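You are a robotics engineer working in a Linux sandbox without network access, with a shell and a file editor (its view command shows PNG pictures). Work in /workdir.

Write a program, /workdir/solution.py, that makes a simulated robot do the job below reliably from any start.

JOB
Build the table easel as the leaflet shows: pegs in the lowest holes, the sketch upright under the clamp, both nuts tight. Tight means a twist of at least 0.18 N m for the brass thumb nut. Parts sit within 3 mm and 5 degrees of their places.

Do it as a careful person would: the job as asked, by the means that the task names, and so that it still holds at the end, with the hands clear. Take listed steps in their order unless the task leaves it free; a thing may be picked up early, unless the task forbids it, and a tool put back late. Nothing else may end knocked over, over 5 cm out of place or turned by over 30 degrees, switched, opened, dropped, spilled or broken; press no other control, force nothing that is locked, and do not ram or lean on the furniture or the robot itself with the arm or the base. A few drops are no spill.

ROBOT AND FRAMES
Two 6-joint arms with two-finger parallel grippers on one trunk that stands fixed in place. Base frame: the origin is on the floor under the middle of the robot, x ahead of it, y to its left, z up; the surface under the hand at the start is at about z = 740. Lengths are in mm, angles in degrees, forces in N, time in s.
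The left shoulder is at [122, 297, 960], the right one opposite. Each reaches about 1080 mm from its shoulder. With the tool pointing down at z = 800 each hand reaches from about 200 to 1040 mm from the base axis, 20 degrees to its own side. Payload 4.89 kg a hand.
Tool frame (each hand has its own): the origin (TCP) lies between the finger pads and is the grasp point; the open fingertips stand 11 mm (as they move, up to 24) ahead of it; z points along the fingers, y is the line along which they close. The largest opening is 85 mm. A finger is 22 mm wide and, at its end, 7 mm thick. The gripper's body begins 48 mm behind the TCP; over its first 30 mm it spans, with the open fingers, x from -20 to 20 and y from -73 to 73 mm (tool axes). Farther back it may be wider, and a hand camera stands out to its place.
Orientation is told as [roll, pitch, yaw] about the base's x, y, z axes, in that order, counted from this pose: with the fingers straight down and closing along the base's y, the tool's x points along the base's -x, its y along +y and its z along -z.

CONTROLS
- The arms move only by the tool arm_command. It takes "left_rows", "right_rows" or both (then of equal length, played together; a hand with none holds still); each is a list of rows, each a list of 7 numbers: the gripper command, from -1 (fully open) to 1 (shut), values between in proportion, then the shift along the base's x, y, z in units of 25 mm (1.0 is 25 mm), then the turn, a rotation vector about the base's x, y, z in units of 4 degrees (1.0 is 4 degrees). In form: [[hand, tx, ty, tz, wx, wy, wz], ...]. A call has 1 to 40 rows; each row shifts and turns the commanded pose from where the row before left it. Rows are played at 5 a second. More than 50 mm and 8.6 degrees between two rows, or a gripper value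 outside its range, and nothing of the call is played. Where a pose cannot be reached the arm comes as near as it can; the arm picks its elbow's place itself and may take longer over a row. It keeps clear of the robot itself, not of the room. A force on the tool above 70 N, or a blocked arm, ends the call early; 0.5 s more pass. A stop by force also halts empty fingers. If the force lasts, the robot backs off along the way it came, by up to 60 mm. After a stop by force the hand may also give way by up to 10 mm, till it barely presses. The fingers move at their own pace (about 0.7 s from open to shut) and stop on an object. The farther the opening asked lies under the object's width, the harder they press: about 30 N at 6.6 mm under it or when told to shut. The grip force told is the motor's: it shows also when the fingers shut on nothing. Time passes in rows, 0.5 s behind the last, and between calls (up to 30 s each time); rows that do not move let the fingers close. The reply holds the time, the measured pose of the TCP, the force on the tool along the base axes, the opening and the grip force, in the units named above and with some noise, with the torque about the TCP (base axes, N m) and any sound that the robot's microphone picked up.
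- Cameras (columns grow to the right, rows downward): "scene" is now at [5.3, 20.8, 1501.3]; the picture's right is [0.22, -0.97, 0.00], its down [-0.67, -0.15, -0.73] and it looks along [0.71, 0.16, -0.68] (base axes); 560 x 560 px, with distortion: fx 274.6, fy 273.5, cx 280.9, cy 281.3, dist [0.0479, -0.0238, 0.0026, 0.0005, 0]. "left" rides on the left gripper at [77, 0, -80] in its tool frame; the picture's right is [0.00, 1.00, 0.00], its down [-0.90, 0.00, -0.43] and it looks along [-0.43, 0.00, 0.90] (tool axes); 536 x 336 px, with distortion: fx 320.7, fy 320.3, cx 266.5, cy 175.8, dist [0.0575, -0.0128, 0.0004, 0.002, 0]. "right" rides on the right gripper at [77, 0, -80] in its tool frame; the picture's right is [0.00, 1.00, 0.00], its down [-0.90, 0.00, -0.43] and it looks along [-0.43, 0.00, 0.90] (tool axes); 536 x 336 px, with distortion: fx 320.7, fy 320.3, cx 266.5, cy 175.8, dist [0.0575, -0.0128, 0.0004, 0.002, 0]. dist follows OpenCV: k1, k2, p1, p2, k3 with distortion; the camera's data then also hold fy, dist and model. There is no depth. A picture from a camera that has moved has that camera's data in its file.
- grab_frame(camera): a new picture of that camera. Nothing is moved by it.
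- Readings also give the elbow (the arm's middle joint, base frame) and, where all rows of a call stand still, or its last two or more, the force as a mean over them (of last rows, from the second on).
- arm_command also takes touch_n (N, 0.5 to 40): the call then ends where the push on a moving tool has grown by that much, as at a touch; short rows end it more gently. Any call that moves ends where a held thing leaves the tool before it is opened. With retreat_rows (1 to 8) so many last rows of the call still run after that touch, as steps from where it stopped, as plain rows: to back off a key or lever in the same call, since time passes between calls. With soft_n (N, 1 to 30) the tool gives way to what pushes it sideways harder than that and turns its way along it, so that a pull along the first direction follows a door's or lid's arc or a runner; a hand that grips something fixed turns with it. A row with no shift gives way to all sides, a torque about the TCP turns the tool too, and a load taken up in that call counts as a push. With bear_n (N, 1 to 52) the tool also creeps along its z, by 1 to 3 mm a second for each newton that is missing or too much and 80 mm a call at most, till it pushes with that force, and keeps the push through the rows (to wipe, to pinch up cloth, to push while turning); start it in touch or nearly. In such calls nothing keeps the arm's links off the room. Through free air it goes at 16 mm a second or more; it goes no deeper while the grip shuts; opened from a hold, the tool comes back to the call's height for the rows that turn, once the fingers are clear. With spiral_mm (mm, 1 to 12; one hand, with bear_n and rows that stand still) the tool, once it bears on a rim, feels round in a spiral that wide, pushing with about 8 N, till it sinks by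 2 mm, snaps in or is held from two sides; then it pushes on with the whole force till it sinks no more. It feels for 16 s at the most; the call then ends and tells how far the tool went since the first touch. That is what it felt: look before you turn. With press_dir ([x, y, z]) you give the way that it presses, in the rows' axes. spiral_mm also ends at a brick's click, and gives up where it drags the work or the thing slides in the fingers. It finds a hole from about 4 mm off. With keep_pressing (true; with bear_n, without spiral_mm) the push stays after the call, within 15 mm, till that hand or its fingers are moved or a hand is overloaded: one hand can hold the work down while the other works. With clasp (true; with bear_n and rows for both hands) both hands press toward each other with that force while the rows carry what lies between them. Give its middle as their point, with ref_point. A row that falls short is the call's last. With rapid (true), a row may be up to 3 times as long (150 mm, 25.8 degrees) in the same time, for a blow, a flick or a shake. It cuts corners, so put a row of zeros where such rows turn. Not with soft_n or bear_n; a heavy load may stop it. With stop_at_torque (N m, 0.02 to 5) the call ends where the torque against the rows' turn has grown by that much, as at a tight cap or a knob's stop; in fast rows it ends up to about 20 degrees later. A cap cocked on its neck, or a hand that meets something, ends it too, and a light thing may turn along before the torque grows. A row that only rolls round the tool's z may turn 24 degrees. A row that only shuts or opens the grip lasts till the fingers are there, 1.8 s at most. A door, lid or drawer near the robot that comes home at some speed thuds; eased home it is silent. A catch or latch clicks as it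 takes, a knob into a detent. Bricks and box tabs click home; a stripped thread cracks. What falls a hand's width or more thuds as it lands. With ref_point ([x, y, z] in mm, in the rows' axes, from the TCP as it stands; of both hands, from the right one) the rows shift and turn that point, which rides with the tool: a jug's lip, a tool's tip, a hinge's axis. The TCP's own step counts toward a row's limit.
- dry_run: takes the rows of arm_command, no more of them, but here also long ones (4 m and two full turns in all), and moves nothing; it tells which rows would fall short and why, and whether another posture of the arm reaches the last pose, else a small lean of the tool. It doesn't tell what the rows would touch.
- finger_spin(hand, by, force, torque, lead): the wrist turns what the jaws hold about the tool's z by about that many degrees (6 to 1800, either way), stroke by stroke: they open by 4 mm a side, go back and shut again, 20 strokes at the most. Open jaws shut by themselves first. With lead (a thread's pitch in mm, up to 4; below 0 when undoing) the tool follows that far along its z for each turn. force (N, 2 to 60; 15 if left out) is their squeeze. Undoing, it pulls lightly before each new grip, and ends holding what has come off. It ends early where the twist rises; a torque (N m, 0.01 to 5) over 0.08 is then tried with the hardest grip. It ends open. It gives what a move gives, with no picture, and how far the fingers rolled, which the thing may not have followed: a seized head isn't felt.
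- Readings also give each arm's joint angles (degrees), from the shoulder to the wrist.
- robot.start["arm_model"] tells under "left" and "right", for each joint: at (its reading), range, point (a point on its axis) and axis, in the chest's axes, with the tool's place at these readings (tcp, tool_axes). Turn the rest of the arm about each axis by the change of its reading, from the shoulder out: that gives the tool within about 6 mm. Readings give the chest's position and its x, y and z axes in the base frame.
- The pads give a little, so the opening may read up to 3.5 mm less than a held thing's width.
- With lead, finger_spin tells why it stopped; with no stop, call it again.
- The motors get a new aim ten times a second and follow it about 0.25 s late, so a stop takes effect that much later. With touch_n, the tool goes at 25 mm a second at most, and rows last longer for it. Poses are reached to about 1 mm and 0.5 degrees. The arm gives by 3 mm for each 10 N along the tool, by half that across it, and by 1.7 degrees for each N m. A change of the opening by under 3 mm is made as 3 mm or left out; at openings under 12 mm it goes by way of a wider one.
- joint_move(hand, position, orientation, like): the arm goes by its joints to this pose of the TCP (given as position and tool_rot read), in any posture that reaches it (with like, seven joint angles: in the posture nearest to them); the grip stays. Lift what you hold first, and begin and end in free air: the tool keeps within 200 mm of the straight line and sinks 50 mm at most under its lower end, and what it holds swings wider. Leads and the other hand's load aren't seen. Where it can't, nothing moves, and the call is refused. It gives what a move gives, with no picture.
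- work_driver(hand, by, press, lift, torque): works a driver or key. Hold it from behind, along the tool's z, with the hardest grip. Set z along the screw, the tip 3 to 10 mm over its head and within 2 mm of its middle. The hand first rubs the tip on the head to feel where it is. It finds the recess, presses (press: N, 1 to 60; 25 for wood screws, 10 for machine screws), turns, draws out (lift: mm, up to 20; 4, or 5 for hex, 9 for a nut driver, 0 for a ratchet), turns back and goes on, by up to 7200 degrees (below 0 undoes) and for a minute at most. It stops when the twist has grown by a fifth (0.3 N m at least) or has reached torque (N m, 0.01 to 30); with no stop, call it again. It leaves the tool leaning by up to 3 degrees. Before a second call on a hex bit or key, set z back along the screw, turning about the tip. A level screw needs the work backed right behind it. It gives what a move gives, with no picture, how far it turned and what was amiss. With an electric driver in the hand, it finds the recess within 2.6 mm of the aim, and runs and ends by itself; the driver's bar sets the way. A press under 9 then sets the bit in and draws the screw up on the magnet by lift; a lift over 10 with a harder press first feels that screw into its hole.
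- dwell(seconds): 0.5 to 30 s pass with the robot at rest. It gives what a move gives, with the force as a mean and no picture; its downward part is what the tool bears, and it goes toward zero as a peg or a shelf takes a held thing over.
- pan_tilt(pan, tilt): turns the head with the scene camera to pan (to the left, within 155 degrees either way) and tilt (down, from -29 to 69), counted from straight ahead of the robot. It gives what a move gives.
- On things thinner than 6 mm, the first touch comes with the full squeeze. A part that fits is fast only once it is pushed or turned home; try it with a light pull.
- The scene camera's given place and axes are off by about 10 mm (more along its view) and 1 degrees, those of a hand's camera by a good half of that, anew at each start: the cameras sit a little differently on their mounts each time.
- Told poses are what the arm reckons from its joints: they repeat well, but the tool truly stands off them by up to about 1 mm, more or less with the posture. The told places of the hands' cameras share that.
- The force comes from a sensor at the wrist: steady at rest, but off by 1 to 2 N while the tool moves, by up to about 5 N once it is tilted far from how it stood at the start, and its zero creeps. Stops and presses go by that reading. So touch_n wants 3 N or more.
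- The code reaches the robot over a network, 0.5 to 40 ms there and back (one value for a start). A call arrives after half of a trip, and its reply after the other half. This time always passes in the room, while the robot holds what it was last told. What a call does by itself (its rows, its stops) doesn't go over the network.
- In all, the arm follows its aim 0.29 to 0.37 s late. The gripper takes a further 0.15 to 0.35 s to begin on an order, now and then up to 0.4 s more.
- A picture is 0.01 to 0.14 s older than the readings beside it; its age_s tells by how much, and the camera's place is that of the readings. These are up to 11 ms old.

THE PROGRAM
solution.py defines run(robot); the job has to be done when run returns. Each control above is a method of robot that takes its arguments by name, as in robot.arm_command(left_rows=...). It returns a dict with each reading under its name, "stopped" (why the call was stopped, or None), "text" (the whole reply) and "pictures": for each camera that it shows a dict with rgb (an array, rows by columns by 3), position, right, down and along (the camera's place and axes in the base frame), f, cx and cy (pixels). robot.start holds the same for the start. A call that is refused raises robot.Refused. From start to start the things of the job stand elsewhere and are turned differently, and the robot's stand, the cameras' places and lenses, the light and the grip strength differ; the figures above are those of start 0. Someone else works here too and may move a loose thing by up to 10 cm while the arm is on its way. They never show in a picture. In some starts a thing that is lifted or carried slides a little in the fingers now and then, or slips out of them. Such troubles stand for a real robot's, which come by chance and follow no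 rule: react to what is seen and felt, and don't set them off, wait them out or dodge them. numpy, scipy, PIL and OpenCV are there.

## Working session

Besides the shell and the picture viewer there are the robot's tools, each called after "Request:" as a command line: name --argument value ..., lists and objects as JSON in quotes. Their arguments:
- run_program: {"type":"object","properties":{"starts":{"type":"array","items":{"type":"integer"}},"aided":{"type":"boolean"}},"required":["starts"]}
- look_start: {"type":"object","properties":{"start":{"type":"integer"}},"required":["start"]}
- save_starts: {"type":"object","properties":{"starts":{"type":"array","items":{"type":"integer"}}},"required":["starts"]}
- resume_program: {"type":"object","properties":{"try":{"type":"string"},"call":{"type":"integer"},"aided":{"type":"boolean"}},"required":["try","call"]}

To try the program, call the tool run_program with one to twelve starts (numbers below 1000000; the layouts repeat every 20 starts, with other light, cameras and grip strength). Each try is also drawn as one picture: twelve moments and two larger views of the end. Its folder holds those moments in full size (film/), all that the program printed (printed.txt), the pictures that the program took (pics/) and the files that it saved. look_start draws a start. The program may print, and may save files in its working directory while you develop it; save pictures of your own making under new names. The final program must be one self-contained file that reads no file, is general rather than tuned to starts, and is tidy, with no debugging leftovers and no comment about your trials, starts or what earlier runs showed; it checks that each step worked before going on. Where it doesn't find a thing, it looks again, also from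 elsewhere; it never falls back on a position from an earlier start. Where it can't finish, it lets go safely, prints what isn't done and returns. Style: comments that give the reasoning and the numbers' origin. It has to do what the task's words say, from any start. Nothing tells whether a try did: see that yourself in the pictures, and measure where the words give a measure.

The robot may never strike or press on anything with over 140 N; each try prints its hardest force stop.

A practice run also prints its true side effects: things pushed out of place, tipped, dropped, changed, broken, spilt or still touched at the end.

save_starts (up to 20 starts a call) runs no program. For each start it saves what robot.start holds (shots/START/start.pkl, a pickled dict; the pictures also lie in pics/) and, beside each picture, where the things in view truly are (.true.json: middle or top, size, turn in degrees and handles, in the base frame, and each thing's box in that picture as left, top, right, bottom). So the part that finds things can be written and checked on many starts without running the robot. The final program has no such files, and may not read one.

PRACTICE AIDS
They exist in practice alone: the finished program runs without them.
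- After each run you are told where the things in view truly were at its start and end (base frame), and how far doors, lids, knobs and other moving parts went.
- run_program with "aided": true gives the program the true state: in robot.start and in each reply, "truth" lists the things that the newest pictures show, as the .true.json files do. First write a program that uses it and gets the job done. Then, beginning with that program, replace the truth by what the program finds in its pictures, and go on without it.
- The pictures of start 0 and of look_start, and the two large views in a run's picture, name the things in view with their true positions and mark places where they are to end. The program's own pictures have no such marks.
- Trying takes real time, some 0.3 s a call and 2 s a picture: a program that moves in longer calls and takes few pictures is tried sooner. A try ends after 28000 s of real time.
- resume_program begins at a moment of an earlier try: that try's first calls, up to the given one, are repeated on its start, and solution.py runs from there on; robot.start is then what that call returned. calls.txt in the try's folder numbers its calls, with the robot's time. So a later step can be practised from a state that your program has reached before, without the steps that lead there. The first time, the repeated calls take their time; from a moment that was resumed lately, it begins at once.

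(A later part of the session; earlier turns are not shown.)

Request:
run_program --starts '[39]'

```text
start 39: the program ran to its end; ended at 386 s after 212 calls; force stops 0; side effects: ez ledge is still touched; picture: runs/016_start39/film.png
truly, at the start (base frame, mm): easel base middle [619.0, 77.0, 770.0], turned -84.0 degrees; canvas ledge middle [652.0, 422.0, 749.0], turned -89.0 degrees; sketched canvas middle [764.0, -170.0, 811.0], turned -86.0 degrees; canvas clamp middle [730.0, 357.0, 749.0], turned -86.0 degrees; top rail middle [791.0, 379.0, 746.0], turned -89.0 degrees; steel water cup middle [474.0, -3.0, 765.0], turned -31.0 degrees; easel upright middle [508.0, 367.0, 748.0], turned 3.0 degrees; ledge peg middle [800.0, 62.0, 764.0], turned -117.0 degrees; brass washer middle [546.0, -106.0, 769.0], turned -85.0 degrees; easel upright middle [575.0, 371.0, 748.0], turned -4.0 degrees; ledge peg middle [917.0, -122.0, 764.0], turned 40.0 degrees; brass washer middle [550.0, -161.0, 769.0], turned -85.0 degrees; brass thumb nut middle [552.0, -236.0, 767.0], turned -85.0 degrees; brass thumb nut middle [608.0, -232.0, 767.0], turned -85.0 degrees; small parts block middle [575.0, -174.0, 754.0], turned -85.0 degrees; canvas holder middle [764.0, -170.0, 755.0], turned -86.0 degrees
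truly, at the end (base frame, mm): easel base middle [629.0, 79.0, 770.0], turned -83.0 degrees; canvas ledge middle [686.0, 86.0, 1004.0], turned -83.0 degrees; sketched canvas middle [764.0, -170.0, 811.0], turned -86.0 degrees; canvas clamp middle [730.0, 357.0, 749.0], turned -86.0 degrees; top rail middle [791.0, 379.0, 746.0], turned -89.0 degrees; steel water cup middle [474.0, -3.0, 765.0], turned -31.0 degrees; easel upright middle [682.0, 25.0, 888.0], turned -83.0 degrees; ledge peg middle [655.0, 22.0, 832.0], turned -154.0 degrees; brass washer middle [546.0, -106.0, 769.0], turned -85.0 degrees; easel upright middle [669.0, 144.0, 888.0], turned -83.0 degrees; ledge peg middle [641.0, 141.0, 832.0], turned -96.0 degrees; brass washer middle [550.0, -161.0, 769.0], turned -85.0 degrees; brass thumb nut middle [552.0, -236.0, 767.0], turned -85.0 degrees; brass thumb nut middle [608.0, -232.0, 767.0], turned -85.0 degrees; easel leaflet middle [955.0, 335.0, 873.0], turned -85.0 degrees
  0.23] [ 0.51  1.91 13.53] [ 0.07 -0.05  0.  ] 14.10 
 324.9      [-1.66 -0.21  0.44  0.02  0.08  0.27] [ 0.06  2.45 13.49] [ 0.01 -0.09 -0.01] 14.10 
 326.4      [-1.28  0.01 -2.57  0.02  0.08  0.27] [-0.27  1.21 14.04] [ 0.04 -0.08  0.  ] 14.10 
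 327.9      [-1.34  0.1  -4.6   0.02  0.08  0.27] [ 0.48  2.45 13.92] [ 0.02 -0.04 -0.03] 14.10 
 329.4      [-1.64  0.63 -6.83  0.03  0.07  0.21] [ 0.38  0.77 13.68] [0.06 0.03 0.  ] 14.10 
 339.9   easel [ 0.96  4.76  0.3  -0.   -0.   -1.7 ] 0.76
 339.9   result [-0.16 -0.07 -0.57 -0.49 -0.05  0.  ] 0.80
 339.9 == checkpoint 7
 339.9 take ledge left merit 0.0 cost 0.0 opening 72
 349.6 sight ledge [ 0.86 -1.56  1.25 -0.   -0.   -0.1 ] 0.98
 354.5   shut [0.06 0.57 0.11 0.27 0.2  0.11] 49.90 23.50 [-2.09  4.   -1.2 ]
 361.4   in hand [ 0.14 -0.09 -0.13  0.1  -0.16 -0.07] 0.94
 361.4   easel [ 1.87 -2.26  0.04  0.    0.   -0.06] 0.96
 361.4   mates [-0.  0.  0. -0. -0.  0.] 0.00
 363.1   in hand [-0.21 -0.05  0.2  -0.01  0.11  0.02] 0.93
 363.1   easel [-0.33 -0.35  0.04  0.    0.   -0.05] 0.97
 363.1   mates [-0. -0.  0.  0. -0.  0.] 0.00
 368.4      [  0.42   0.15 184.6    0.09  -0.23   0.22] [0. 0. 0.] [0. 0. 0.] 49.90 
 369.9      [  0.33   0.69 182.16   0.09  -0.23   0.22] [-0.34 -0.85  0.3 ] [ 0.14 -0.01  0.16] 49.90 
 371.4      [  0.43   1.03 180.19   0.09  -0.23   0.22] [-0.29 -0.06  0.92] [0.05 0.06 0.06] 49.90 
 372.9      [  0.32   0.64 176.67   0.09  -0.23   0.22] [-0.88  0.31  1.2 ] [0.01 0.01 0.02] 49.90 
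 374.4      [  0.33   1.17 174.22   0.09  -0.23   0.22] [-0.49  0.12  0.79] [0.03 0.07 0.05] 49.90 
 375.9      [  0.32   0.51 172.18   0.09  -0.23   0.22] [-0.13 -0.88  0.25] [ 0.15 -0.01  0.18] 49.90 
 377.4      [  0.35   1.2  169.97   0.09  -0.23   0.22] [-0.65  0.34  0.37] [ 0.04 -0.04  0.05] 49.90 
 378.9      [  0.35   0.75 167.35   0.09  -0.23   0.22] [-0.6  -0.57  0.44] [ 0.13 -0.02  0.15] 49.90 
 380.4      [ -0.64   1.24 165.2    0.09  -0.23   0.22] [-0.77 -0.7   0.65] [0.07 0.03 0.09] 49.90 
 381.9      [ -0.57   0.71 161.76   0.09  -0.23   0.22] [-0.27 -0.31  0.44] [ 0.05 -0.04  0.05] 49.90 
 383.4      [ -0.58   1.01 159.47   0.09  -0.23   0.22] [-0.19  0.18  0.36] [-0.02  0.    0.  ] 49.90 
 384.9      [ -0.6    1.65 158.99   0.26  -0.42   0.34] [0.09 0.26 3.32] [ 0.05 -0.09  0.  ] 49.90 
 386.4      [ -0.74   1.56 159.4    0.62  -0.86   0.26] [-0.3   0.16  9.26] [ 0.17 -0.27  0.03] 49.90 
While fitting the ledge: the ledge sticks 159 mm short of its place.
 386.4 TROUBLE ['', '']
```

```bash
cd /workdir/runs/016_start39; cut -c1-170 printed.txt | head -175; ls *.jpg
```

```text
  35.6 first sight 0.98 [(array([ -2.84,   0.7 , -13.79,   0.27,   0.15,  -0.1 ]), np.float64(740.3055284265289)), (array([ 3.41, -0.97, -4.87, -0.23,  0.14, -0.42]), np.
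  35.6   found leaflet 0.54 (array([858.18, 328.77, 742.34]), -85)
  35.6   found canvas 0.82 (array([ 763.49, -170.32,  748.87]), -85)
  35.6   found block 0.89 (array([ 575.23, -174.68,  739.71]), 95)
  35.6   seat nut 0.79 0.96153843
  35.6   seat nut 0.78 0.96153843
  35.6   seat washer 0.93 0.8976929
  35.6   seat washer 0.96 0.92845935
  35.6   seat peg 0.42 0.0
  35.6   seat peg 0.38 0.0
  35.6   found ledge 0.87 (array([659.53, 422.18, 738.78]), -89)
  35.6   found clamp 0.88 (array([737.32, 357.17, 745.14]), -86)
  35.6   found upright 0.88 (array([564.23, 241.93, 747.  ]), 176)
  35.6   found upright 0.87 (array([513.85, 238.09, 747.29]), -177)
  35.6   found rail 0.85 (array([789.13, 378.43, 739.42]), 91)
  35.6   found cup 0.86 (array([474.16,  -2.59, 741.35]), 0)
  35.6   found peg 0.74 (array([797.87,  61.7 , 740.03]), 0)
  35.6   found peg 0.74 (array([ 916.78, -122.83,  740.65]), 0)
  35.6 == checkpoint 0
  35.6   spot [617.68  76.06] 7 0 -29.61 cup
  35.6 == checkpoint 1
  65.8 measure left 5 0.99 [ -2.69  -0.32 -12.51   0.19   0.06  -0.11] [618.76  76.03 739.11] -83.60
  83.7 measure right 5 0.95 [ 2.61 -3.68 -3.25 -0.37  0.35 -0.3 ] [619.14  77.23 740.29] -83.46
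  83.7 == checkpoint 2
  83.7 == checkpoint 3
  83.7 take upright left merit -5.3 cost 1.0 opening 44
  94.7 sight upright [ 0.76 -1.3   0.77 -0.   -0.   -0.09] 0.89
  99.6   shut [ 1.13 -0.37  0.61 -0.13  0.1  -0.08] 22.10 23.60 [-2.12  3.28 -1.61]
 105.9   in hand [ 0.02 -0.11  0.12  0.06  0.26 -0.07] 0.87
 105.9   easel [ 0.4  -0.14 -0.5  -0.    0.   -0.13] 0.93
 105.9   mates [-0.02 -0.11 -0.04  0.19 -0.01 -0.01] 0.97
 107.5   in hand [ 0.06  0.01 -0.13  0.01  0.12 -0.  ] 0.87
 107.5   easel [ 0.08  0.39 -0.25 -0.   -0.   -0.07] 0.96
 107.5   mates [ 0.06  0.02  0.07  0.34  0.06 -0.08] 0.97
 112.8      [-0.17  0.86 36.76  0.24 -0.14  0.36] [0. 0. 0.] [0. 0. 0.] 22.10 
 114.3      [-0.27  0.46 34.49  0.24 -0.14  0.36] [ 0.07 -0.25 -0.4 ] [-0.03 -0.01  0.01] 22.10 
 115.8      [-0.21  0.44 31.65  0.24 -0.14  0.36] [ 0.19  0.07 -0.32] [-0.07 -0.    0.01] 22.10 
 117.3      [-0.19  0.38 29.22  0.34 -0.14  0.36] [0.2  1.01 0.11] [-0.03  0.05 -0.04] 22.10 
 118.8      [-0.19  0.46 26.16  0.24 -0.14  0.36] [ 0.67 -0.63  0.19] [ 0.07  0.04 -0.05] 22.10 
 120.2      [-0.18  0.41 24.33  0.34 -0.16  0.27] [ 0.4   0.64 -0.02] [-0.03  0.03 -0.04] 22.10 
 121.8      [-0.11  0.44 21.18  0.34 -0.14  0.36] [ 1.43 -0.59  0.28] [ 0.14  0.1  -0.11] 22.10 
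 123.2      [-0.23  0.56 18.82  0.24 -0.16  0.27] [ 1.15 -0.61  0.38] [-0.04  0.07 -0.09] 22.10 
 124.7      [-0.01  0.38 16.82  0.24 -0.14  0.36] [ 0.88 -0.42  0.24] [ 0.06  0.08 -0.09] 22.10 
 126.2      [-0.22  0.62 13.52  0.24 -0.16  0.27] [ 1.07 -0.08  0.25] [-0.02  0.08 -0.1 ] 22.10 
 127.7      [-0.11  0.18 11.16  0.24 -0.16  0.27] [1.04 0.79 0.28] [-0.09  0.09 -0.12] 22.10 
 129.2      [-0.14  0.23  9.43  0.04 -0.23 -0.13] [0.41 0.86 0.27] [ 0.07  0.03 -0.02] 22.10 
 130.7      [-0.14 -0.04  6.33  0.04 -0.15 -0.11] [2.32 0.43 0.17] [-0.07 -0.   -0.06] 22.10 
 132.2      [-0.02  0.03  3.67  0.14 -0.07 -0.08] [0.82 0.74 0.53] [-0.05 -0.01  0.02] 22.10 
 133.7      [-0.14 -0.25  1.59  0.14  0.01 -0.06] [0.27 0.81 0.93] [ 0.17 -0.01  0.04] 22.10 
 135.2      [-0.14 -0.26 -0.64 -0.16 -0.   -0.16] [ 0.91 -0.61  3.44] [ 0.04  0.05 -0.08] 22.10 
 136.7      [-0.24 -0.25 -0.64 -0.16 -0.   -0.16] [1.48 0.42 8.85] [ 0.11 -0.04 -0.01] 22.10 
 138.2      [-0.18 -0.26 -0.63 -0.46  0.01 -0.06] [ 1.27  0.38 12.68] [-0.09 -0.09  0.02] 22.10 
 139.7      [-0.29 -0.88 -0.7  -0.76  0.03  0.03] [ 4.57  0.68 17.93] [-0.16 -0.07 -0.01] 22.10 
 144.2   easel [-0.13  0.26  0.23 -0.   -0.   -0.05] 0.98
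 144.2   result [-0.02 -0.31 -0.49  0.44 -0.09 -0.  ] 0.92
 144.2 == checkpoint 4
 144.2 take upright left merit -6.4 cost 1.0 opening 44
 148.9 sight upright [ 0.47 -1.21  0.94 -0.    0.   -0.08] 0.89
 153.8   shut [ 0.51 -1.34  1.64 -0.15 -0.    0.18] 22.10 23.90 [-2.15  2.88  0.32]
 159.9   in hand [ 0.4  -0.1   0.06  0.22 -0.5  -0.24] 0.88
 159.9   easel [ 0.33  0.24 -0.73 -0.   -0.    0.2 ] 0.76
 159.9   mates [-0.1   0.4   0.51  0.28 -0.03 -0.09] 0.93
 161.5   in hand [-0.07  0.04 -0.02  0.04 -0.15 -0.05] 0.82
 161.5   easel [-0.48 -0.11 -0.06 -0.   -0.   -0.26] 0.79
 161.5   mates [-0.02 -0.28 -0.14  0.19 -0.11  0.05] 0.92
 166.8      [-0.63  0.04 37.48 -0.04 -0.03  0.04] [0. 0. 0.] [0. 0. 0.] 22.10 
 168.3      [-0.82 -0.09 34.56  0.06 -0.03  0.04] [-0.31  0.27  0.21] [-0.02 -0.01  0.01] 22.10 
 169.8      [-0.53  0.16 33.19  0.06 -0.1   0.12] [-0.83  1.69  3.12] [ 0.05 -0.06  0.06] 22.10 
 171.3      [-0.42  0.2  29.73  0.16 -0.03  0.04] [0.15 1.47 0.6 ] [ 0.02  0.03 -0.01] 22.10 
 172.8      [-0.69 -0.02 27.64  0.06 -0.03  0.04] [-0.2   1.18  0.52] [ 0.03  0.02 -0.02] 22.10 
 174.3      [-0.66 -0.24 24.73  0.06 -0.03  0.04] [-0.03  1.07  0.03] [-0.02  0.03 -0.03] 22.10 
 175.8      [-0.63 -0.4  22.12  0.06 -0.03  0.04] [0.83 1.09 0.2 ] [ 0.05  0.11 -0.1 ] 22.10 
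 177.3      [-0.79 -0.45 19.49  0.06 -0.03  0.04] [0.04 1.48 0.53] [ 0.02 -0.    0.  ] 22.10 
 178.8      [-0.69 -0.71 18.52 -0.04 -0.03  0.04] [0.03 1.6  2.91] [-0.01  0.    0.01] 22.10 
 180.3      [-0.55 -0.36 16.02 -0.34 -0.03  0.04] [0.23 1.04 3.89] [-0.15  0.02  0.02] 22.10 
 181.8      [-0.58 -0.1  12.52 -0.24 -0.03  0.04] [0.19 1.75 1.76] [-0.11 -0.02  0.03] 22.10 
 183.3      [-0.56 -0.07 11.6  -0.23 -0.01  0.14] [0.59 1.88 4.  ] [-0.15  0.04 -0.04] 22.10 
 184.8      [-0.66  0.23  7.48 -0.24 -0.03  0.04] [0.2  0.27 1.87] [-0.25  0.03 -0.05] 22.10 
 186.3      [-0.65  0.13  6.38 -0.24 -0.03  0.04] [0.47 1.38 3.86] [-0.09  0.07 -0.05] 22.10 
 187.8      [-0.79  0.54  3.26 -0.03 -0.01  0.14] [-0.    1.88  3.24] [-0.24  0.    0.03] 22.10 
 189.2      [-0.85  0.75  0.47 -0.03  0.05  0.06] [-0.12  0.83  2.98] [-0.31  0.05 -0.05] 22.10 
 190.8      [-0.84  0.81  0.26 -0.03  0.05  0.06] [0.51 1.17 6.68] [-0.06  0.01  0.02] 22.10 
 192.2      [-0.79  0.84 -0.15 -0.43  0.14  0.09] [ 0.85  0.55 10.64] [-0.19  0.05 -0.02] 22.10 
 193.7      [-0.82  0.3  -0.24 -0.73  0.22  0.11] [ 1.5   2.16 16.24] [-0.23  0.07 -0.03] 22.10 
 198.2   easel [ 0.1   0.2   0.01 -0.   -0.    0.21] 0.86
 198.2   result [-0.36  0.16 -0.03  0.13  0.03  0.01] 0.93
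 198.2 == checkpoint 5
 198.2 take peg left merit -1.0 cost 0.0 opening 35
 205.7 sight peg [ 1.22  1.17 -0.38 -0.    0.    0.  ] 0.79
 210.6   shut [ 1.43  2.32  1.37 -0.07  0.   -0.18] 14.10 23.40 [-1.65  1.27 -0.66]
 219.8   brace 19.15 [-114.72  -57.29   40.55] [-0.16 -0.3  -0.94]
 231.0   braced [1.3  0.3  6.74] [-4.18 -4.99 23.39] 
 231.0   in hand [-0.45  0.01 -0.36 -0.02 -0.    0.01] 0.61
 231.0   easel [ 0.16  0.85  0.05 -0.   -0.   -0.11] 0.86
 231.0   mates [ 0.15  0.42 -0.11 -0.12  0.07 -0.09] 0.93
 232.6   in hand [ 0.02  0.02 -0.03 -0.02 -0.    0.01] 0.63
 232.6   easel [ 0.02 -0.11 -0.04 -0.   -0.   -0.05] 0.82
 232.6   mates [ 0.44  0.96 -0.06 -0.18  0.11 -0.11] 0.96
 236.6      [ 0.16 -0.09 17.88  0.08 -0.07  0.16] [0. 0. 0.] [0. 0. 0.] 14.10 
 239.0      [-0.01  0.07 15.18  0.12 -0.21  0.2 ] [0.28 0.5  0.19] [-0.05 -0.07  0.01] 14.10 
 240.5      [ 0.25  0.47 14.25  0.17 -0.13  0.11] [1.04 1.83 4.85] [-0.05 -0.02  0.01] 14.10 
 242.0      [ 0.24  0.56 11.11  0.08 -0.08  0.11] [0.64 1.07 4.75] [-0.08  0.08 -0.02] 14.10 
 243.5      [ 0.25  0.54 10.72 -0.05 -0.11  0.15] [0.72 1.3  8.65] [-0.13  0.02  0.01] 14.10 
 245.0      [ 0.51  0.19  7.76 -0.1  -0.2   0.13] [0.44 0.32 9.99] [-0.06 -0.    0.01] 14.10 
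 246.5      [ 0.32  0.48  6.21  0.03 -0.16  0.15] [ 1.2   1.44 11.94] [-0.09  0.13 -0.03] 14.10 
 248.0      [ 0.29  0.55  3.74 -0.01 -0.24  0.18] [ 0.65  0.84 11.88] [-0.05 -0.01  0.02] 14.10 
 249.5      [ 0.67 -0.    0.92 -0.1  -0.19  0.18] [ 0.44  0.53 11.52] [-0.12  0.04  0.02] 14.10 
 251.0      [ 0.23  0.38 -0.25 -0.1  -0.19  0.18] [ 1.28  1.59 13.13] [-0.12  0.06  0.  ] 14.10 
 252.5      [ 0.19  1.12 -2.49 -0.1   0.02  0.05] [ 0.51  2.08 15.65] [-0.13  0.2  -0.06] 14.10 
 254.0      [-0.01  1.52 -4.42 -0.05  0.1   0.07] [-1.41  2.31 16.13] [-0.05  0.17 -0.04] 14.10 
 255.5      [-0.18  2.34 -7.33  0.    0.19  0.09] [-2.64  1.89 16.03] [ 0.03  0.19 -0.04] 14.10 
 268.1   easel [-1.33  4.52  0.78 -0.   -0.    1.89] 0.73
 268.1   result [ 0.07 -0.04 -0.71 -0.32 -0.42  0.  ] 0.84
 268.1 == checkpoint 6
 268.1 take peg right merit -3.3 cost 0.0 opening 35
 278.4 sight peg [ 0.27  0.82 -0.25  0.   -0.    0.  ] 0.78
 283.3   shut [ 0.97 -0.59  0.09 -0.24  0.1  -0.09] 14.10 23.60 [-0.37 -0.4   0.44]
 294.7   brace 20.59 [116.21 -35.    40.55] [-0.05  0.34 -0.94]
 305.8   braced [-1.11 -0.45  5.25] [-4.93  4.36 23.68] 
 305.8   in hand [ 0.23  0.09 -0.49 -0.05  0.    0.02] 0.56
 305.8   easel [-0.86  1.23  0.41 -0.    0.    0.16] 0.80
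 305.8   mates [-0.19  0.05  0.02  0.   -0.11 -0.  ] 0.92
 307.4   in hand [-0.14  0.05  0.04 -0.03 -0.01  0.01] 0.48
 307.4   easel [ 0.65 -0.48  0.58 -0.    0.   -0.07] 0.81
 307.4   mates [-0.41  0.05 -0.11  0.01 -0.18  0.06] 0.94
 311.5      [-0.42  0.2  17.77  0.03  0.37  0.21] [0. 0. 0.] [0. 0. 0.] 14.10 
 313.0      [-1.06  0.05 15.42  0.03  0.27  0.21] [ 0.16  0.08 -0.42] [-0.02  0.05  0.  ] 14.10 
 314.5      [-0.84 -0.12 14.3   0.12  0.37  0.25] [-0.24  0.87  2.48] [-0.06 -0.03 -0.  ] 14.10 
 316.0      [-0.95 -0.45 12.67 -0.07  0.27  0.23] [0.74 0.8  5.96] [-0.04  0.06 -0.  ] 14.10 
 317.4      [-0.54 -0.18 10.62  0.02  0.08  0.27] [ 1.12 -0.35  6.6 ] [ 0.04 -0.03  0.03] 14.10 
 318.9      [-0.86 -0.7   9.5  -0.07 -0.02  0.29] [ 1.54  1.12 11.31] [ 0.11 -0.05  0.04] 14.10 
 320.4      [-1.03 -0.49  6.78 -0.16  0.07  0.19] [ 0.92  0.2  11.59] [-0.02 -0.09  0.  ] 14.10 
 321.9      [-1.23 -0.26  4.49 -0.16  0.07  0.19] [ 0.56  1.1  12.19] [-0.06 -0.07 -0.03] 14.10 
 323.4      [-1.35 -0.33  2.74 -0.07  0.07  0.23] [ 0.51  1.91 13.53] [ 0.07 -0.05  0.  ] 14.10 
 324.9      [-1.66 -0.21  0.44  0.02  0.08  0.27] [ 0.06  2.45 13.49] [ 0.01 -0.09 -0.01] 14.10 
 326.4      [-1.28  0.01 -2.57  0.02  0.08  0.27] [-0.27  1.21 14.04] [ 0.04 -0.08  0.  ] 14.10 
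 327.9      [-1.34  0.1  -4.6   0.02  0.08  0.27] [ 0.48  2.45 13.92] [ 0.02 -0.04 -0.03] 14.10 
 329.4      [-1.64  0.63 -6.83  0.03  0.07  0.21] [ 0.38  0.77 13.68] [0.06 0.03 0.  ] 14.10 
 339.9   easel [ 0.96  4.76  0.3  -0.   -0.   -1.7 ] 0.76
 339.9   result [-0.16 -0.07 -0.57 -0.49 -0.05  0.  ] 0.80
 339.9 == checkpoint 7
 339.9 take ledge left merit 0.0 cost 0.0 opening 72
 349.6 sight ledge [ 0.86 -1.56  1.25 -0.   -0.   -0.1 ] 0.98
 354.5   shut [0.06 0.57 0.11 0.27 0.2  0.11] 49.90 23.50 [-2.09  4.   -1.2 ]
 361.4   in hand [ 0.14 -0.09 -0.13  0.1  -0.16 -0.07] 0.94
 361.4   easel [ 1.87 -2.26  0.04  0.    0.   -0.06] 0.96
 361.4   mates [-0.  0.  0. -0. -0.  0.] 0.00
 363.1   in hand [-0.21 -0.05  0.2  -0.01  0.11  0.02] 0.93
 363.1   easel [-0.33 -0.35  0.04  0.    0.   -0.05] 0.97
 363.1   mates [-0. -0.  0.  0. -0.  0.] 0.00
 368.4      [  0.42   0.15 184.6    0.09  -0.23   0.22] [0. 0. 0.] [0. 0. 0.] 49.90 
 369.9      [  0.33   0.69 182.16   0.09  -0.23   0.22] [-0.34 -0.85  0.3 ] [ 0.14 -0.01  0.16] 49.90 
 371.4      [  0.43   1.03 180.19   0.09  -0.23   0.22] [-0.29 -0.06  0.92] [0.05 0.06 0.06] 49.90 
 372.9      [  0.32   0.64 176.67   0.09  -0.23   0.22] [-0.88  0.31  1.2 ] [0.01 0.01 0.02] 49.90 
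 374.4      [  0.33   1.17 174.22   0.09  -0.23   0.22] [-0.49  0.12  0.79] [0.03 0.07 0.05] 49.90 
 375.9      [  0.32   0.51 172.18   0.09  -0.23   0.22] [-0.13 -0.88  0.25] [ 0.15 -0.01  0.18] 49.90 
 377.4      [  0.35   1.2  169.97   0.09  -0.23   0.22] [-0.65  0.34  0.37] [ 0.04 -0.04  0.05] 49.90 
 378.9      [  0.35   0.75 167.35   0.09  -0.23   0.22] [-0.6  -0.57  0.44] [ 0.13 -0.02  0.15] 49.90 
 380.4      [ -0.64   1.24 165.2    0.09  -0.23   0.22] [-0.77 -0.7   0.65] [0.07 0.03 0.09] 49.90 
 381.9      [ -0.57   0.71 161.76   0.09  -0.23   0.22] [-0.27 -0.31  0.44] [ 0.05 -0.04  0.05] 49.90 
 383.4      [ -0.58   1.01 159.47   0.09  -0.23   0.22] [-0.19  0.18  0.36] [-0.02  0.    0.  ] 49.90 
 384.9      [ -0.6    1.65 158.99   0.26  -0.42   0.34] [0.09 0.26 3.32] [ 0.05 -0.09  0.  ] 49.90 
 386.4      [ -0.74   1.56 159.4    0.62  -0.86   0.26] [-0.3   0.16  9.26] [ 0.17 -0.27  0.03] 49.90 
While fitting the ledge: the ledge sticks 159 mm short of its place.
 386.4 TROUBLE ['', '']
s001_sight_upright.jpg
s002_line_upright.jpg
s003_line_upright.jpg
s004_done_upright.jpg
s005_sight_upright.jpg
s006_line_upright.jpg
s007_line_upright.jpg
s008_done_upright.jpg
s009_sight_peg.jpg
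s010_line_peg.jpg
s011_line_peg.jpg
s012_done_peg.jpg
s013_sight_peg.jpg
s014_line_peg.jpg
s015_line_peg.jpg
s016_done_peg.jpg
s017_sight_ledge.jpg
s018_line_ledge.jpg
s019_line_ledge.jpg
```

```bash
cd /workdir/runs/016_start39; python3 -c "
import sys; sys.path.insert(0,'/workdir/dev')
from mont import mont
mont(['s019_line_ledge.jpg','s017_sight_ledge.jpg','s014_line_peg.jpg','s016_done_peg.jpg'],'/workdir/m0.png',2,.75)"
```

```text
(no output)
```

View /workdir/m0.png

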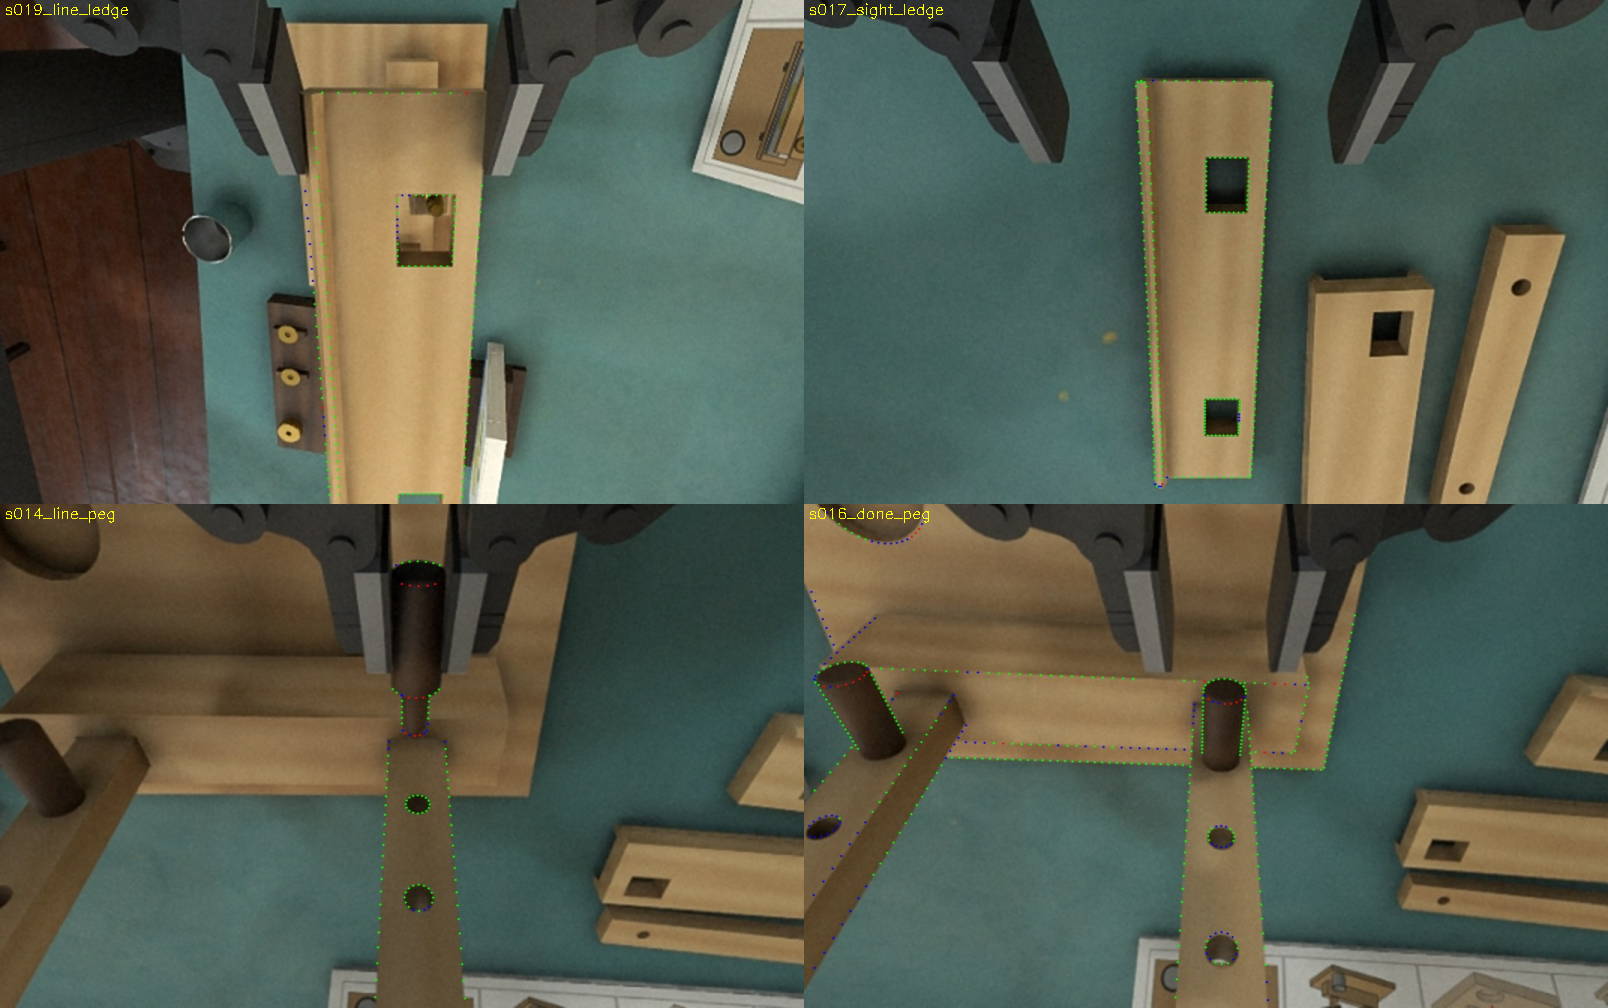

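```bash
cd /workdir/dev && python3 - <<'EOF'
s=open('p9_job.py').read()
a=s.index('# How a part goes home'); b=s.index("# The camera's x, y")
s=s[:a]+'''# How a part goes home along its own z. gates: how far from its place it must pass a rim, the
# first where it meets its mates; stop: how far from its place the fingers must leave it;
# push: the force that shows that it is home, in N; aside: how far in front it is held while
# the camera measures the mates that it would hide.
Fitting = collections.namedtuple("Fitting", "gates stop push aside")
FITTINGS = {
    "upright": Fitting([SOCKET_DEPTH], 0, 12, 0),
    "peg": Fitting([16], 0, 28, 0),
    "ledge": Fitting([STUD_TIP - LEDGE_Z, POST - LEDGE_Z], 0, 5, 42),
    "canvas": Fitting([6], 0, 3, 15),
    "clamp": Fitting([49, 21, 6], 0, 6, 42),
    "rail": Fitting([STUD_TIP - POST], 0, 6, 30),
    "washer": Fitting([10], 4.5, 3, 0),
    "nut": Fitting([8], 0, 3, 0),
    "cup": Fitting([4], 0, 4, 0),
}

'''+s[b:]
s=s.replace('''                way_in = [goal @ shift(0, 0, h) @ grip.tool for h in np.linspace(fitting.entry + 30, fitting.stop, 5)]
''','''                way_in = [goal @ shift(0, -fitting.aside, fitting.gates[0] + 25) @ grip.tool]
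                way_in += [goal @ shift(0, 0, h) @ grip.tool for h in np.linspace(fitting.gates[0] + 8, fitting.stop, 4)]
''')
s=s.replace('''        for x, y, out, lean, roll in itertools.product((-1, 1), (-62, -35, -10), (0, 35, -35), (20, 35, 50), range(0, 360, 45)):
            point = self.base.pose @ shift(108 * x, y, 18)
            touch = point @ rz(90 - 90 * x + out) @ ry(lean) @ rz(roll) @ shift(0, 0, 24) @ DOWN
''','''        side = np.sign(apply(inv(self.base.pose), busy[0][:3, 3])[0])
        for y, out, lean, roll in itertools.product((-30, -10, 10, 30), (0, 30, 60, -30), (20, 32, 45), range(0, 360, 45)):
            point = self.base.pose @ shift(111 * side, y, 18)
            touch = point @ rz(90 - (90 - out) * side) @ ry(lean) @ rz(roll) @ shift(0, 0, 24) @ DOWN
''')
s=s.replace('''        about as much force as makes the base slide. Pressing near the front edge also keeps
        it from tipping back."""''','''        more force than makes the base slide. The press is at the peg's end of the base, else
        the base would swing round it, and off the rear edge, else it would tip."""''')
s=s.replace("arm.play([arm.aim] * 12, bear_n=30,","arm.play([arm.aim] * 10, bear_n=48,")
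s=s.replace("poses = [moved(touch, (0, 0, dz)) for dz in (14, 50)]","poses = [moved(touch, (0, 0, dz)) for dz in (10, 30, 50)]").replace("self.room_along(arm, poses, with_base, 0) > 4","self.room_along(arm, poses, with_base, 0) > 3")
a=s.index('    def line_up('); b=s.index('    def screw(')
s=s[:a]+'''    def sight_easel(self, view, but=None):
        easel = [t for t in self.built() if t is not but]
        move, edges = fit([view], easel, self.base.pose, ON_TABLE, self.solids(easel))
        log("  easel", untwist(inv(self.base.pose) @ move @ self.base.pose), edges)  #DEV
        if edges < 0.4:
            shot("lost", view, easel)  #DEV
            raise Trouble("the easel is not where it was")
        self.move_easel(move)

    def line_up(self, arm, place, first):
        """Measure the load and its mates in one picture, so that the camera's own errors
        cancel, and return the pose that the load is to end in."""
        thing, view = arm.load, arm.look()
        self.in_hand(arm, view)
        if first:
            self.sight_easel(view)
        mates = sorted(self.built(["upright"]), key=lambda t: gap(t.place, place)[0])
        if thing.kind in ("upright", "cup"):
            mates = [self.base]
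        elif thing.kind in ROUND:
            mates = mates[:1]
        for mate in mates:
            # An upright has 0.65 degrees of play in its socket, which is 2.7 mm at its top.
            pivot, sigma = (self.base.pose @ place, (1.5, 1.5, 1, 0.3, 0.3, 0.3)) if mate is self.base else \\
                (mate.pose @ shift(0, 0, SOCKET_DEPTH / 2), (1.2, 1.2, 0.7, 0.6, 0.6, 0.3))
            move, edges = fit([view], [mate], pivot, sigma, self.solids([mate]), (10, 5, 2.5))
            mate.pose = move @ mate.pose
            log("  mate", untwist(inv(pivot) @ move @ pivot), edges, "top", apply(inv(self.base.pose @ mate.place) @ mate.pose, (0, 0, POST)) - [0, 0, POST])  #DEV
        shot("line_" + thing.kind, view, mates + [Thing(thing.kind, arm.pose @ thing.held)], self.solids(mates + [thing]))  #DEV
        one, two = (t.pose @ inv(t.place) @ place for t in (mates[0], mates[-1]))
        return one @ twist(untwist(inv(one) @ two) / 2)

    def press(self, arm, goal, fitting):
        """Go along the goal's z until the push is reached, in short steps at the gates,
        giving way to side forces. Returns how far the load then is from its place."""
        idle, twist0 = arm.force, arm.torque
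        for _ in range(70):
            left = (inv(goal) @ arm.pose @ arm.load.held)[2, 3]
            force = (arm.force - idle) @ goal[:3, :3]
            log("    ", untwist(inv(goal) @ arm.pose @ arm.load.held), force, (arm.torque - twist0) @ goal[:3, :3], arm.width, extra(arm))  #DEV
            if force[2] > fitting.push or left < (fitting.stop or -4):
                break
            step = np.clip(min(left - gate - 1 for gate in fitting.gates + [0] if left > gate - 5), 2.5, 18)
            # The arm bends by 0.15 mm a newton sideways; under 1.5 N the reading is noise.
            give = np.where(np.abs(force[:2]) > 1.5, 0.15 * force[:2], 0)
            if arm.line(moved(arm.aim, goal[:3, :3] @ [*give, -step]), 4.5, touch_n=fitting.push + 4):
                log("    stopped", arm.reply["stopped"], arm.force)  #DEV
                break
        return (inv(goal) @ arm.pose @ arm.load.held)[2, 3]

    def seat(self, arm, place):
        thing, fitting = arm.load, FITTINGS[arm.load.kind]
        helper = self.other(arm)

        def tool(height, aside=0):
            return goal @ shift(0, -aside, height) @ inv(thing.held)

        goal, mouth = self.base.pose @ place, fitting.gates[0]
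        self.travel(arm, tool(mouth + 25, fitting.aside))
        if thing.kind == "peg":
            self.brace(helper, [tool(mouth + 25), tool(0), tool(0) @ shift(0, 0, -RETREAT)])
        goal = self.line_up(arm, place, True)
        arm.way_out = tool(mouth + 25)
        arm.play(between(arm.aim, tool(mouth + 20, fitting.aside), 8)
                 + between(tool(mouth + 20, fitting.aside), tool(mouth + 10), 12) + [tool(mouth + 5)])
        if not fitting.aside:
            goal = self.line_up(arm, place, False)
        arm.settle(tool(mouth + 2))
        left = self.press(arm, goal, fitting)
        if thing.kind == "nut":
            self.screw(arm)
        elif left > fitting.stop + 2.5:
            raise Trouble("the %s sticks %.0f mm short of its place" % (thing.kind, left))
        else:
            arm.line(moved(arm.pose, goal[:3, 2] * 0.5))
        self.let_go(arm, arm.pose @ shift(0, 0, -RETREAT))
        thing.place, thing.pose = place, goal
        if helper.way_out is not None:
            helper.line(helper.way_out)
            helper.way_out = None
            self.park(helper)
        view = arm.look()
        self.sight_easel(view, thing)
        move, edges = fit([view], [thing], thing.pose, (2, 2, 4, 1, 1, 1), self.solids([thing]))
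        log("  result", untwist(inv(thing.pose) @ move @ thing.pose), edges)  #DEV
        shot("done_" + thing.kind, view, [t for t in self.built() if t is not thing] + [Thing(thing.kind, move @ thing.pose)])  #DEV

'''+s[b:]
s=s.replace('''        self.base.pose = move @ self.base.pose
        for thing in self.built():
            thing.pose = self.base.pose @ thing.place
''','''        for thing in self.built():
            thing.pose = move @ thing.pose
''')
open('p9_job.py','w').write(s)
s=open('p5_arm.py').read()
s=s.replace("stopped = self.line(aim, 5, rest=2)","stopped = self.line(aim, 5, rest=1)")
open('p5_arm.py','w').write(s)
s=open('t_plan.py').read()
s=s.replace("goal@shift(0,0,f.entry+30)","goal@shift(0,-f.aside,f.gates[0]+25)")
open('t_plan.py','w').write(s)
EOF
python3 t_plan.py 19 -v | grep -v take; python3 build.py strict resume=016_start39:7
```

```text
   0.0   spot [618.94  76.15] 6 0 -30.77 cup
   0.0   shut [0. 0. 0. 0. 0. 0.] 22 0.00 [0. 0. 0.]
   0.0   shut [0. 0. 0. 0. 0. 0.] 22 0.00 [0. 0. 0.]
   0.0   shut [0. 0. 0. 0. 0. 0.] 13.80 0.00 [0. 0. 0.]
   0.0   brace 17.39 [123.72  30.    38.35] [-0.06  0.53 -0.85]
   0.0   braced [ 0.  0. 14.] [0. 0. 0.] 
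   0.0   shut [0. 0. 0. 0. 0. 0.] 13.80 0.00 [0. 0. 0.]
   0.0   brace 18.69 [-118.11   34.1    40.55] [-0.14 -0.31 -0.94]
   0.0   braced [ 0.  0. 14.] [0. 0. 0.] 
   0.0   shut [0. 0. 0. 0. 0. 0.] 50 0.00 [0. 0. 0.]
   0.0   shut [0. 0. 0. 0. 0. 0.] 16.00 0.00 [0. 0. 0.]
   0.0   shut [0. 0. 0. 0. 0. 0.] 50 0.00 [0. 0. 0.]
   0.0   shut [0. 0. 0. 0. 0. 0.] 24 0.00 [0. 0. 0.]
   0.0   shut [0. 0. 0. 0. 0. 0.] 21 0.00 [0. 0. 0.]
   0.0   shut [0. 0. 0. 0. 0. 0.] 21 0.00 [0. 0. 0.]
   0.0   shut [0. 0. 0. 0. 0. 0.] 25.60 0.00 [0. 0. 0.]
   0.0   shut [0. 0. 0. 0. 0. 0.] 25.60 0.00 [0. 0. 0.]
   0.0   shut [0. 0. 0. 0. 0. 0.] 47 0.00 [0. 0. 0.]
19  base(618,76,6) | upr:L0 upr:L-1 peg:L-1 peg:R-3 led:L0 can:R-1 cla:L0 rai:L0 was:L-6 was:L-6 nut:L-6 nut:L-6 cup:R0 rows 1014 20s
resume at call [['185', '339.9', 's', 'arm_command'], ['186', '340.0', 's', 'grab_frame']] 339.9
1749 lines
```

Request:
resume_program --try "016_start39" --call 186

```text
start 39: the program ran to its end; ended at 404 s after 39 calls; force stops 0; side effects: none; picture: runs/017_start39/film.png
truly, at the start (base frame, mm): easel base middle [619.0, 77.0, 770.0], turned -84.0 degrees; canvas ledge middle [652.0, 422.0, 749.0], turned -89.0 degrees; sketched canvas middle [764.0, -170.0, 811.0], turned -86.0 degrees; canvas clamp middle [730.0, 357.0, 749.0], turned -86.0 degrees; top rail middle [791.0, 379.0, 746.0], turned -89.0 degrees; steel water cup middle [474.0, -3.0, 765.0], turned -31.0 degrees; easel upright middle [508.0, 367.0, 748.0], turned 3.0 degrees; ledge peg middle [800.0, 62.0, 764.0], turned -117.0 degrees; brass washer middle [546.0, -106.0, 769.0], turned -85.0 degrees; easel upright middle [575.0, 371.0, 748.0], turned -4.0 degrees; ledge peg middle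 [917.0, -122.0, 764.0], turned 40.0 degrees; brass washer middle [550.0, -161.0, 769.0], turned -85.0 degrees; brass thumb nut middle [552.0, -236.0, 767.0], turned -85.0 degrees; brass thumb nut middle [608.0, -232.0, 767.0], turned -85.0 degrees; small parts block middle [575.0, -174.0, 754.0], turned -85.0 degrees; canvas holder middle [764.0, -170.0, 755.0], turned -86.0 degrees
truly, at the end (base frame, mm): easel base middle [629.0, 79.0, 770.0], turned -83.0 degrees; canvas ledge middle [658.0, 83.0, 846.0], turned -83.0 degrees; sketched canvas middle [764.0, -170.0, 811.0], turned -86.0 degrees; canvas clamp middle [730.0, 357.0, 749.0], turned -86.0 degrees; top rail middle [791.0, 379.0, 746.0], turned -89.0 degrees; steel water cup middle [474.0, -3.0, 765.0], turned -31.0 degrees; easel upright middle [682.0, 25.0, 888.0], turned -83.0 degrees; ledge peg middle [655.0, 22.0, 831.0], turned -153.0 degrees; brass washer middle [546.0, -106.0, 769.0], turned -85.0 degrees; easel upright middle [669.0, 144.0, 888.0], turned -83.0 degrees; ledge peg middle [641.0, 140.0, 831.0], turned -93.0 degrees; brass thumb nut middle [552.0, -236.0, 767.0], turned -85.0 degrees; brass thumb nut middle [608.0, -232.0, 767.0], turned -85.0 degrees; canvas holder middle [764.0, -170.0, 755.0], turned -86.0 degrees; small parts block middle [575.0, -174.0, 754.0], turned -85.0 degrees
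  -0.1   0.31  0.03 -0.1   0.01] 0.95
 361.4   easel [ 1.4   1.42 -0.94 -0.   -0.   -0.03] 0.58
 361.4   mate [ 0.01  0.18  0.03  0.06  0.08 -0.  ] 0.78 top [ 0.31 -0.06  0.03]
 361.4   mate [-0.39  1.58 -0.11  0.34  0.36  0.06] 0.72 top [ 0.98  0.27 -0.12]
 367.9      [ -0.35  -0.23 184.32   0.32  -0.02  -0.07] [0. 0. 0.] [0. 0. 0.] 49.90 
 368.8      [ -0.09   0.37 181.16   0.38  -0.02   0.  ] [-0.14  0.49  0.19] [-0.05  0.   -0.05] 49.90 
 369.7      [ -0.1   -0.19 179.13   0.38  -0.02   0.  ] [-0.    0.02 -0.1 ] [-0.01 -0.01  0.01] 49.90 
 370.6      [  0.81   0.11 176.55   0.32  -0.02  -0.07] [-0.62  0.56  0.71] [-0.06  0.02 -0.06] 49.90 
 372.1      [  0.53   0.09 160.9    0.32  -0.02  -0.07] [0.23 0.96 0.78] [-0.09  0.12 -0.1 ] 49.90 
 373.0      [  0.51   0.43 158.42   0.32  -0.02  -0.07] [-0.07  0.96  0.99] [-0.09  0.1  -0.09] 49.90 
 373.9      [  0.32   0.24 155.65   0.32  -0.02  -0.07] [0.01 0.01 0.51] [0.01 0.06 0.01] 49.90 
 374.8      [  0.3    0.55 153.36   0.32  -0.02  -0.07] [-0.95  0.19  1.26] [-0.03  0.05 -0.02] 49.90 
 376.3      [  0.07  -0.28 135.33   0.32  -0.02  -0.07] [-0.19  0.81  0.76] [-0.07  0.06 -0.05] 49.90 
 377.8      [  0.28  -0.   117.7    0.32  -0.02  -0.07] [-0.38  0.09  0.32] [-0.01 -0.01 -0.01] 49.90 
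 379.3      [ 0.36  0.18 99.55  0.32 -0.02 -0.07] [-0.42  0.52  0.81] [-0.1   0.04 -0.09] 49.90 
 380.8      [ 0.43  0.15 81.46  0.32 -0.02 -0.07] [ 0.18 -0.36  0.75] [-0.08  0.06 -0.09] 49.90 
 382.3      [ 0.13 -0.39 63.58  0.32 -0.02 -0.07] [-0.5  -0.24  1.08] [-0.04  0.03 -0.03] 49.90 
 383.8      [ 0.1  -0.54 46.18  0.32 -0.02 -0.07] [-0.19 -1.    1.14] [-0.03  0.03 -0.04] 49.90 
 385.3      [ 0.14 -1.04 28.12  0.25 -0.01 -0.15] [-0.73 -0.32  0.55] [-0.15 -0.11 -0.16] 49.90 
 386.8      [ 0.13 -1.16 10.23  0.18 -0.01 -0.22] [-0.18 -1.88  1.49] [-0.21 -0.02 -0.24] 49.90 
 388.1      [ 0.33 -1.39  1.08  0.05 -0.08  0.02] [-0.03 -2.28  1.32] [-0.08  0.03 -0.18] 49.90 
 389.0      [ 0.15 -1.53 -0.46 -0.06 -0.2  -0.05] [-0.35 -0.86  2.18] [-0.16 -0.17 -0.14] 49.90 
 389.9      [ 0.24 -1.61 -0.29  0.04 -0.68 -0.13] [ 0.22 -2.17  6.82] [-0.17 -0.26 -0.21] 49.90 
 394.0   easel [ 0.16 -3.64  0.71 -0.   -0.   -0.13] 0.81
 394.0   result [-0.39  1.77 -1.67 -0.02  0.17  0.11] 0.86
 394.0 == checkpoint 8
 394.0 take canvas right merit -1.3 cost 0.0 opening 38
 401.5 sight canvas [-0.26  0.48  0.05  0.   -0.   -0.38] 0.97
While fitting the canvas: the fingers met something on the way down to the canvas.
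 404.4 TROUBLE ['', '']
```

```bash
cd /workdir/runs/017_start39; tail -5 calls.txt; ls . film; python3 -c "
import sys,glob; sys.path.insert(0,'/workdir/dev')
from mont import mont
mont(sorted(glob.glob('s0*.jpg'))[1:],'/workdir/m0.png',2,.7)"
```

```text
221 394.0 s grab_frame
222 398.1 s arm_command
223 401.5 s arm_command
224 401.5 s grab_frame
225 404.4 s arm_command
.:
calls.txt
film
film.png
pics
printed.txt
s001_sight_ledge.jpg
s002_line_ledge.jpg
s003_done_ledge.jpg
s004_sight_canvas.jpg
solution.py
state_08.pkl

film:
00_0s.png
01_18s.png
02_58s.png
03_76s.png
04_98s.png
05_126s.png
06_152s.png
07_189s.png
08_233s.png
09_274s.png
10_346s.png
11_404s.png
```

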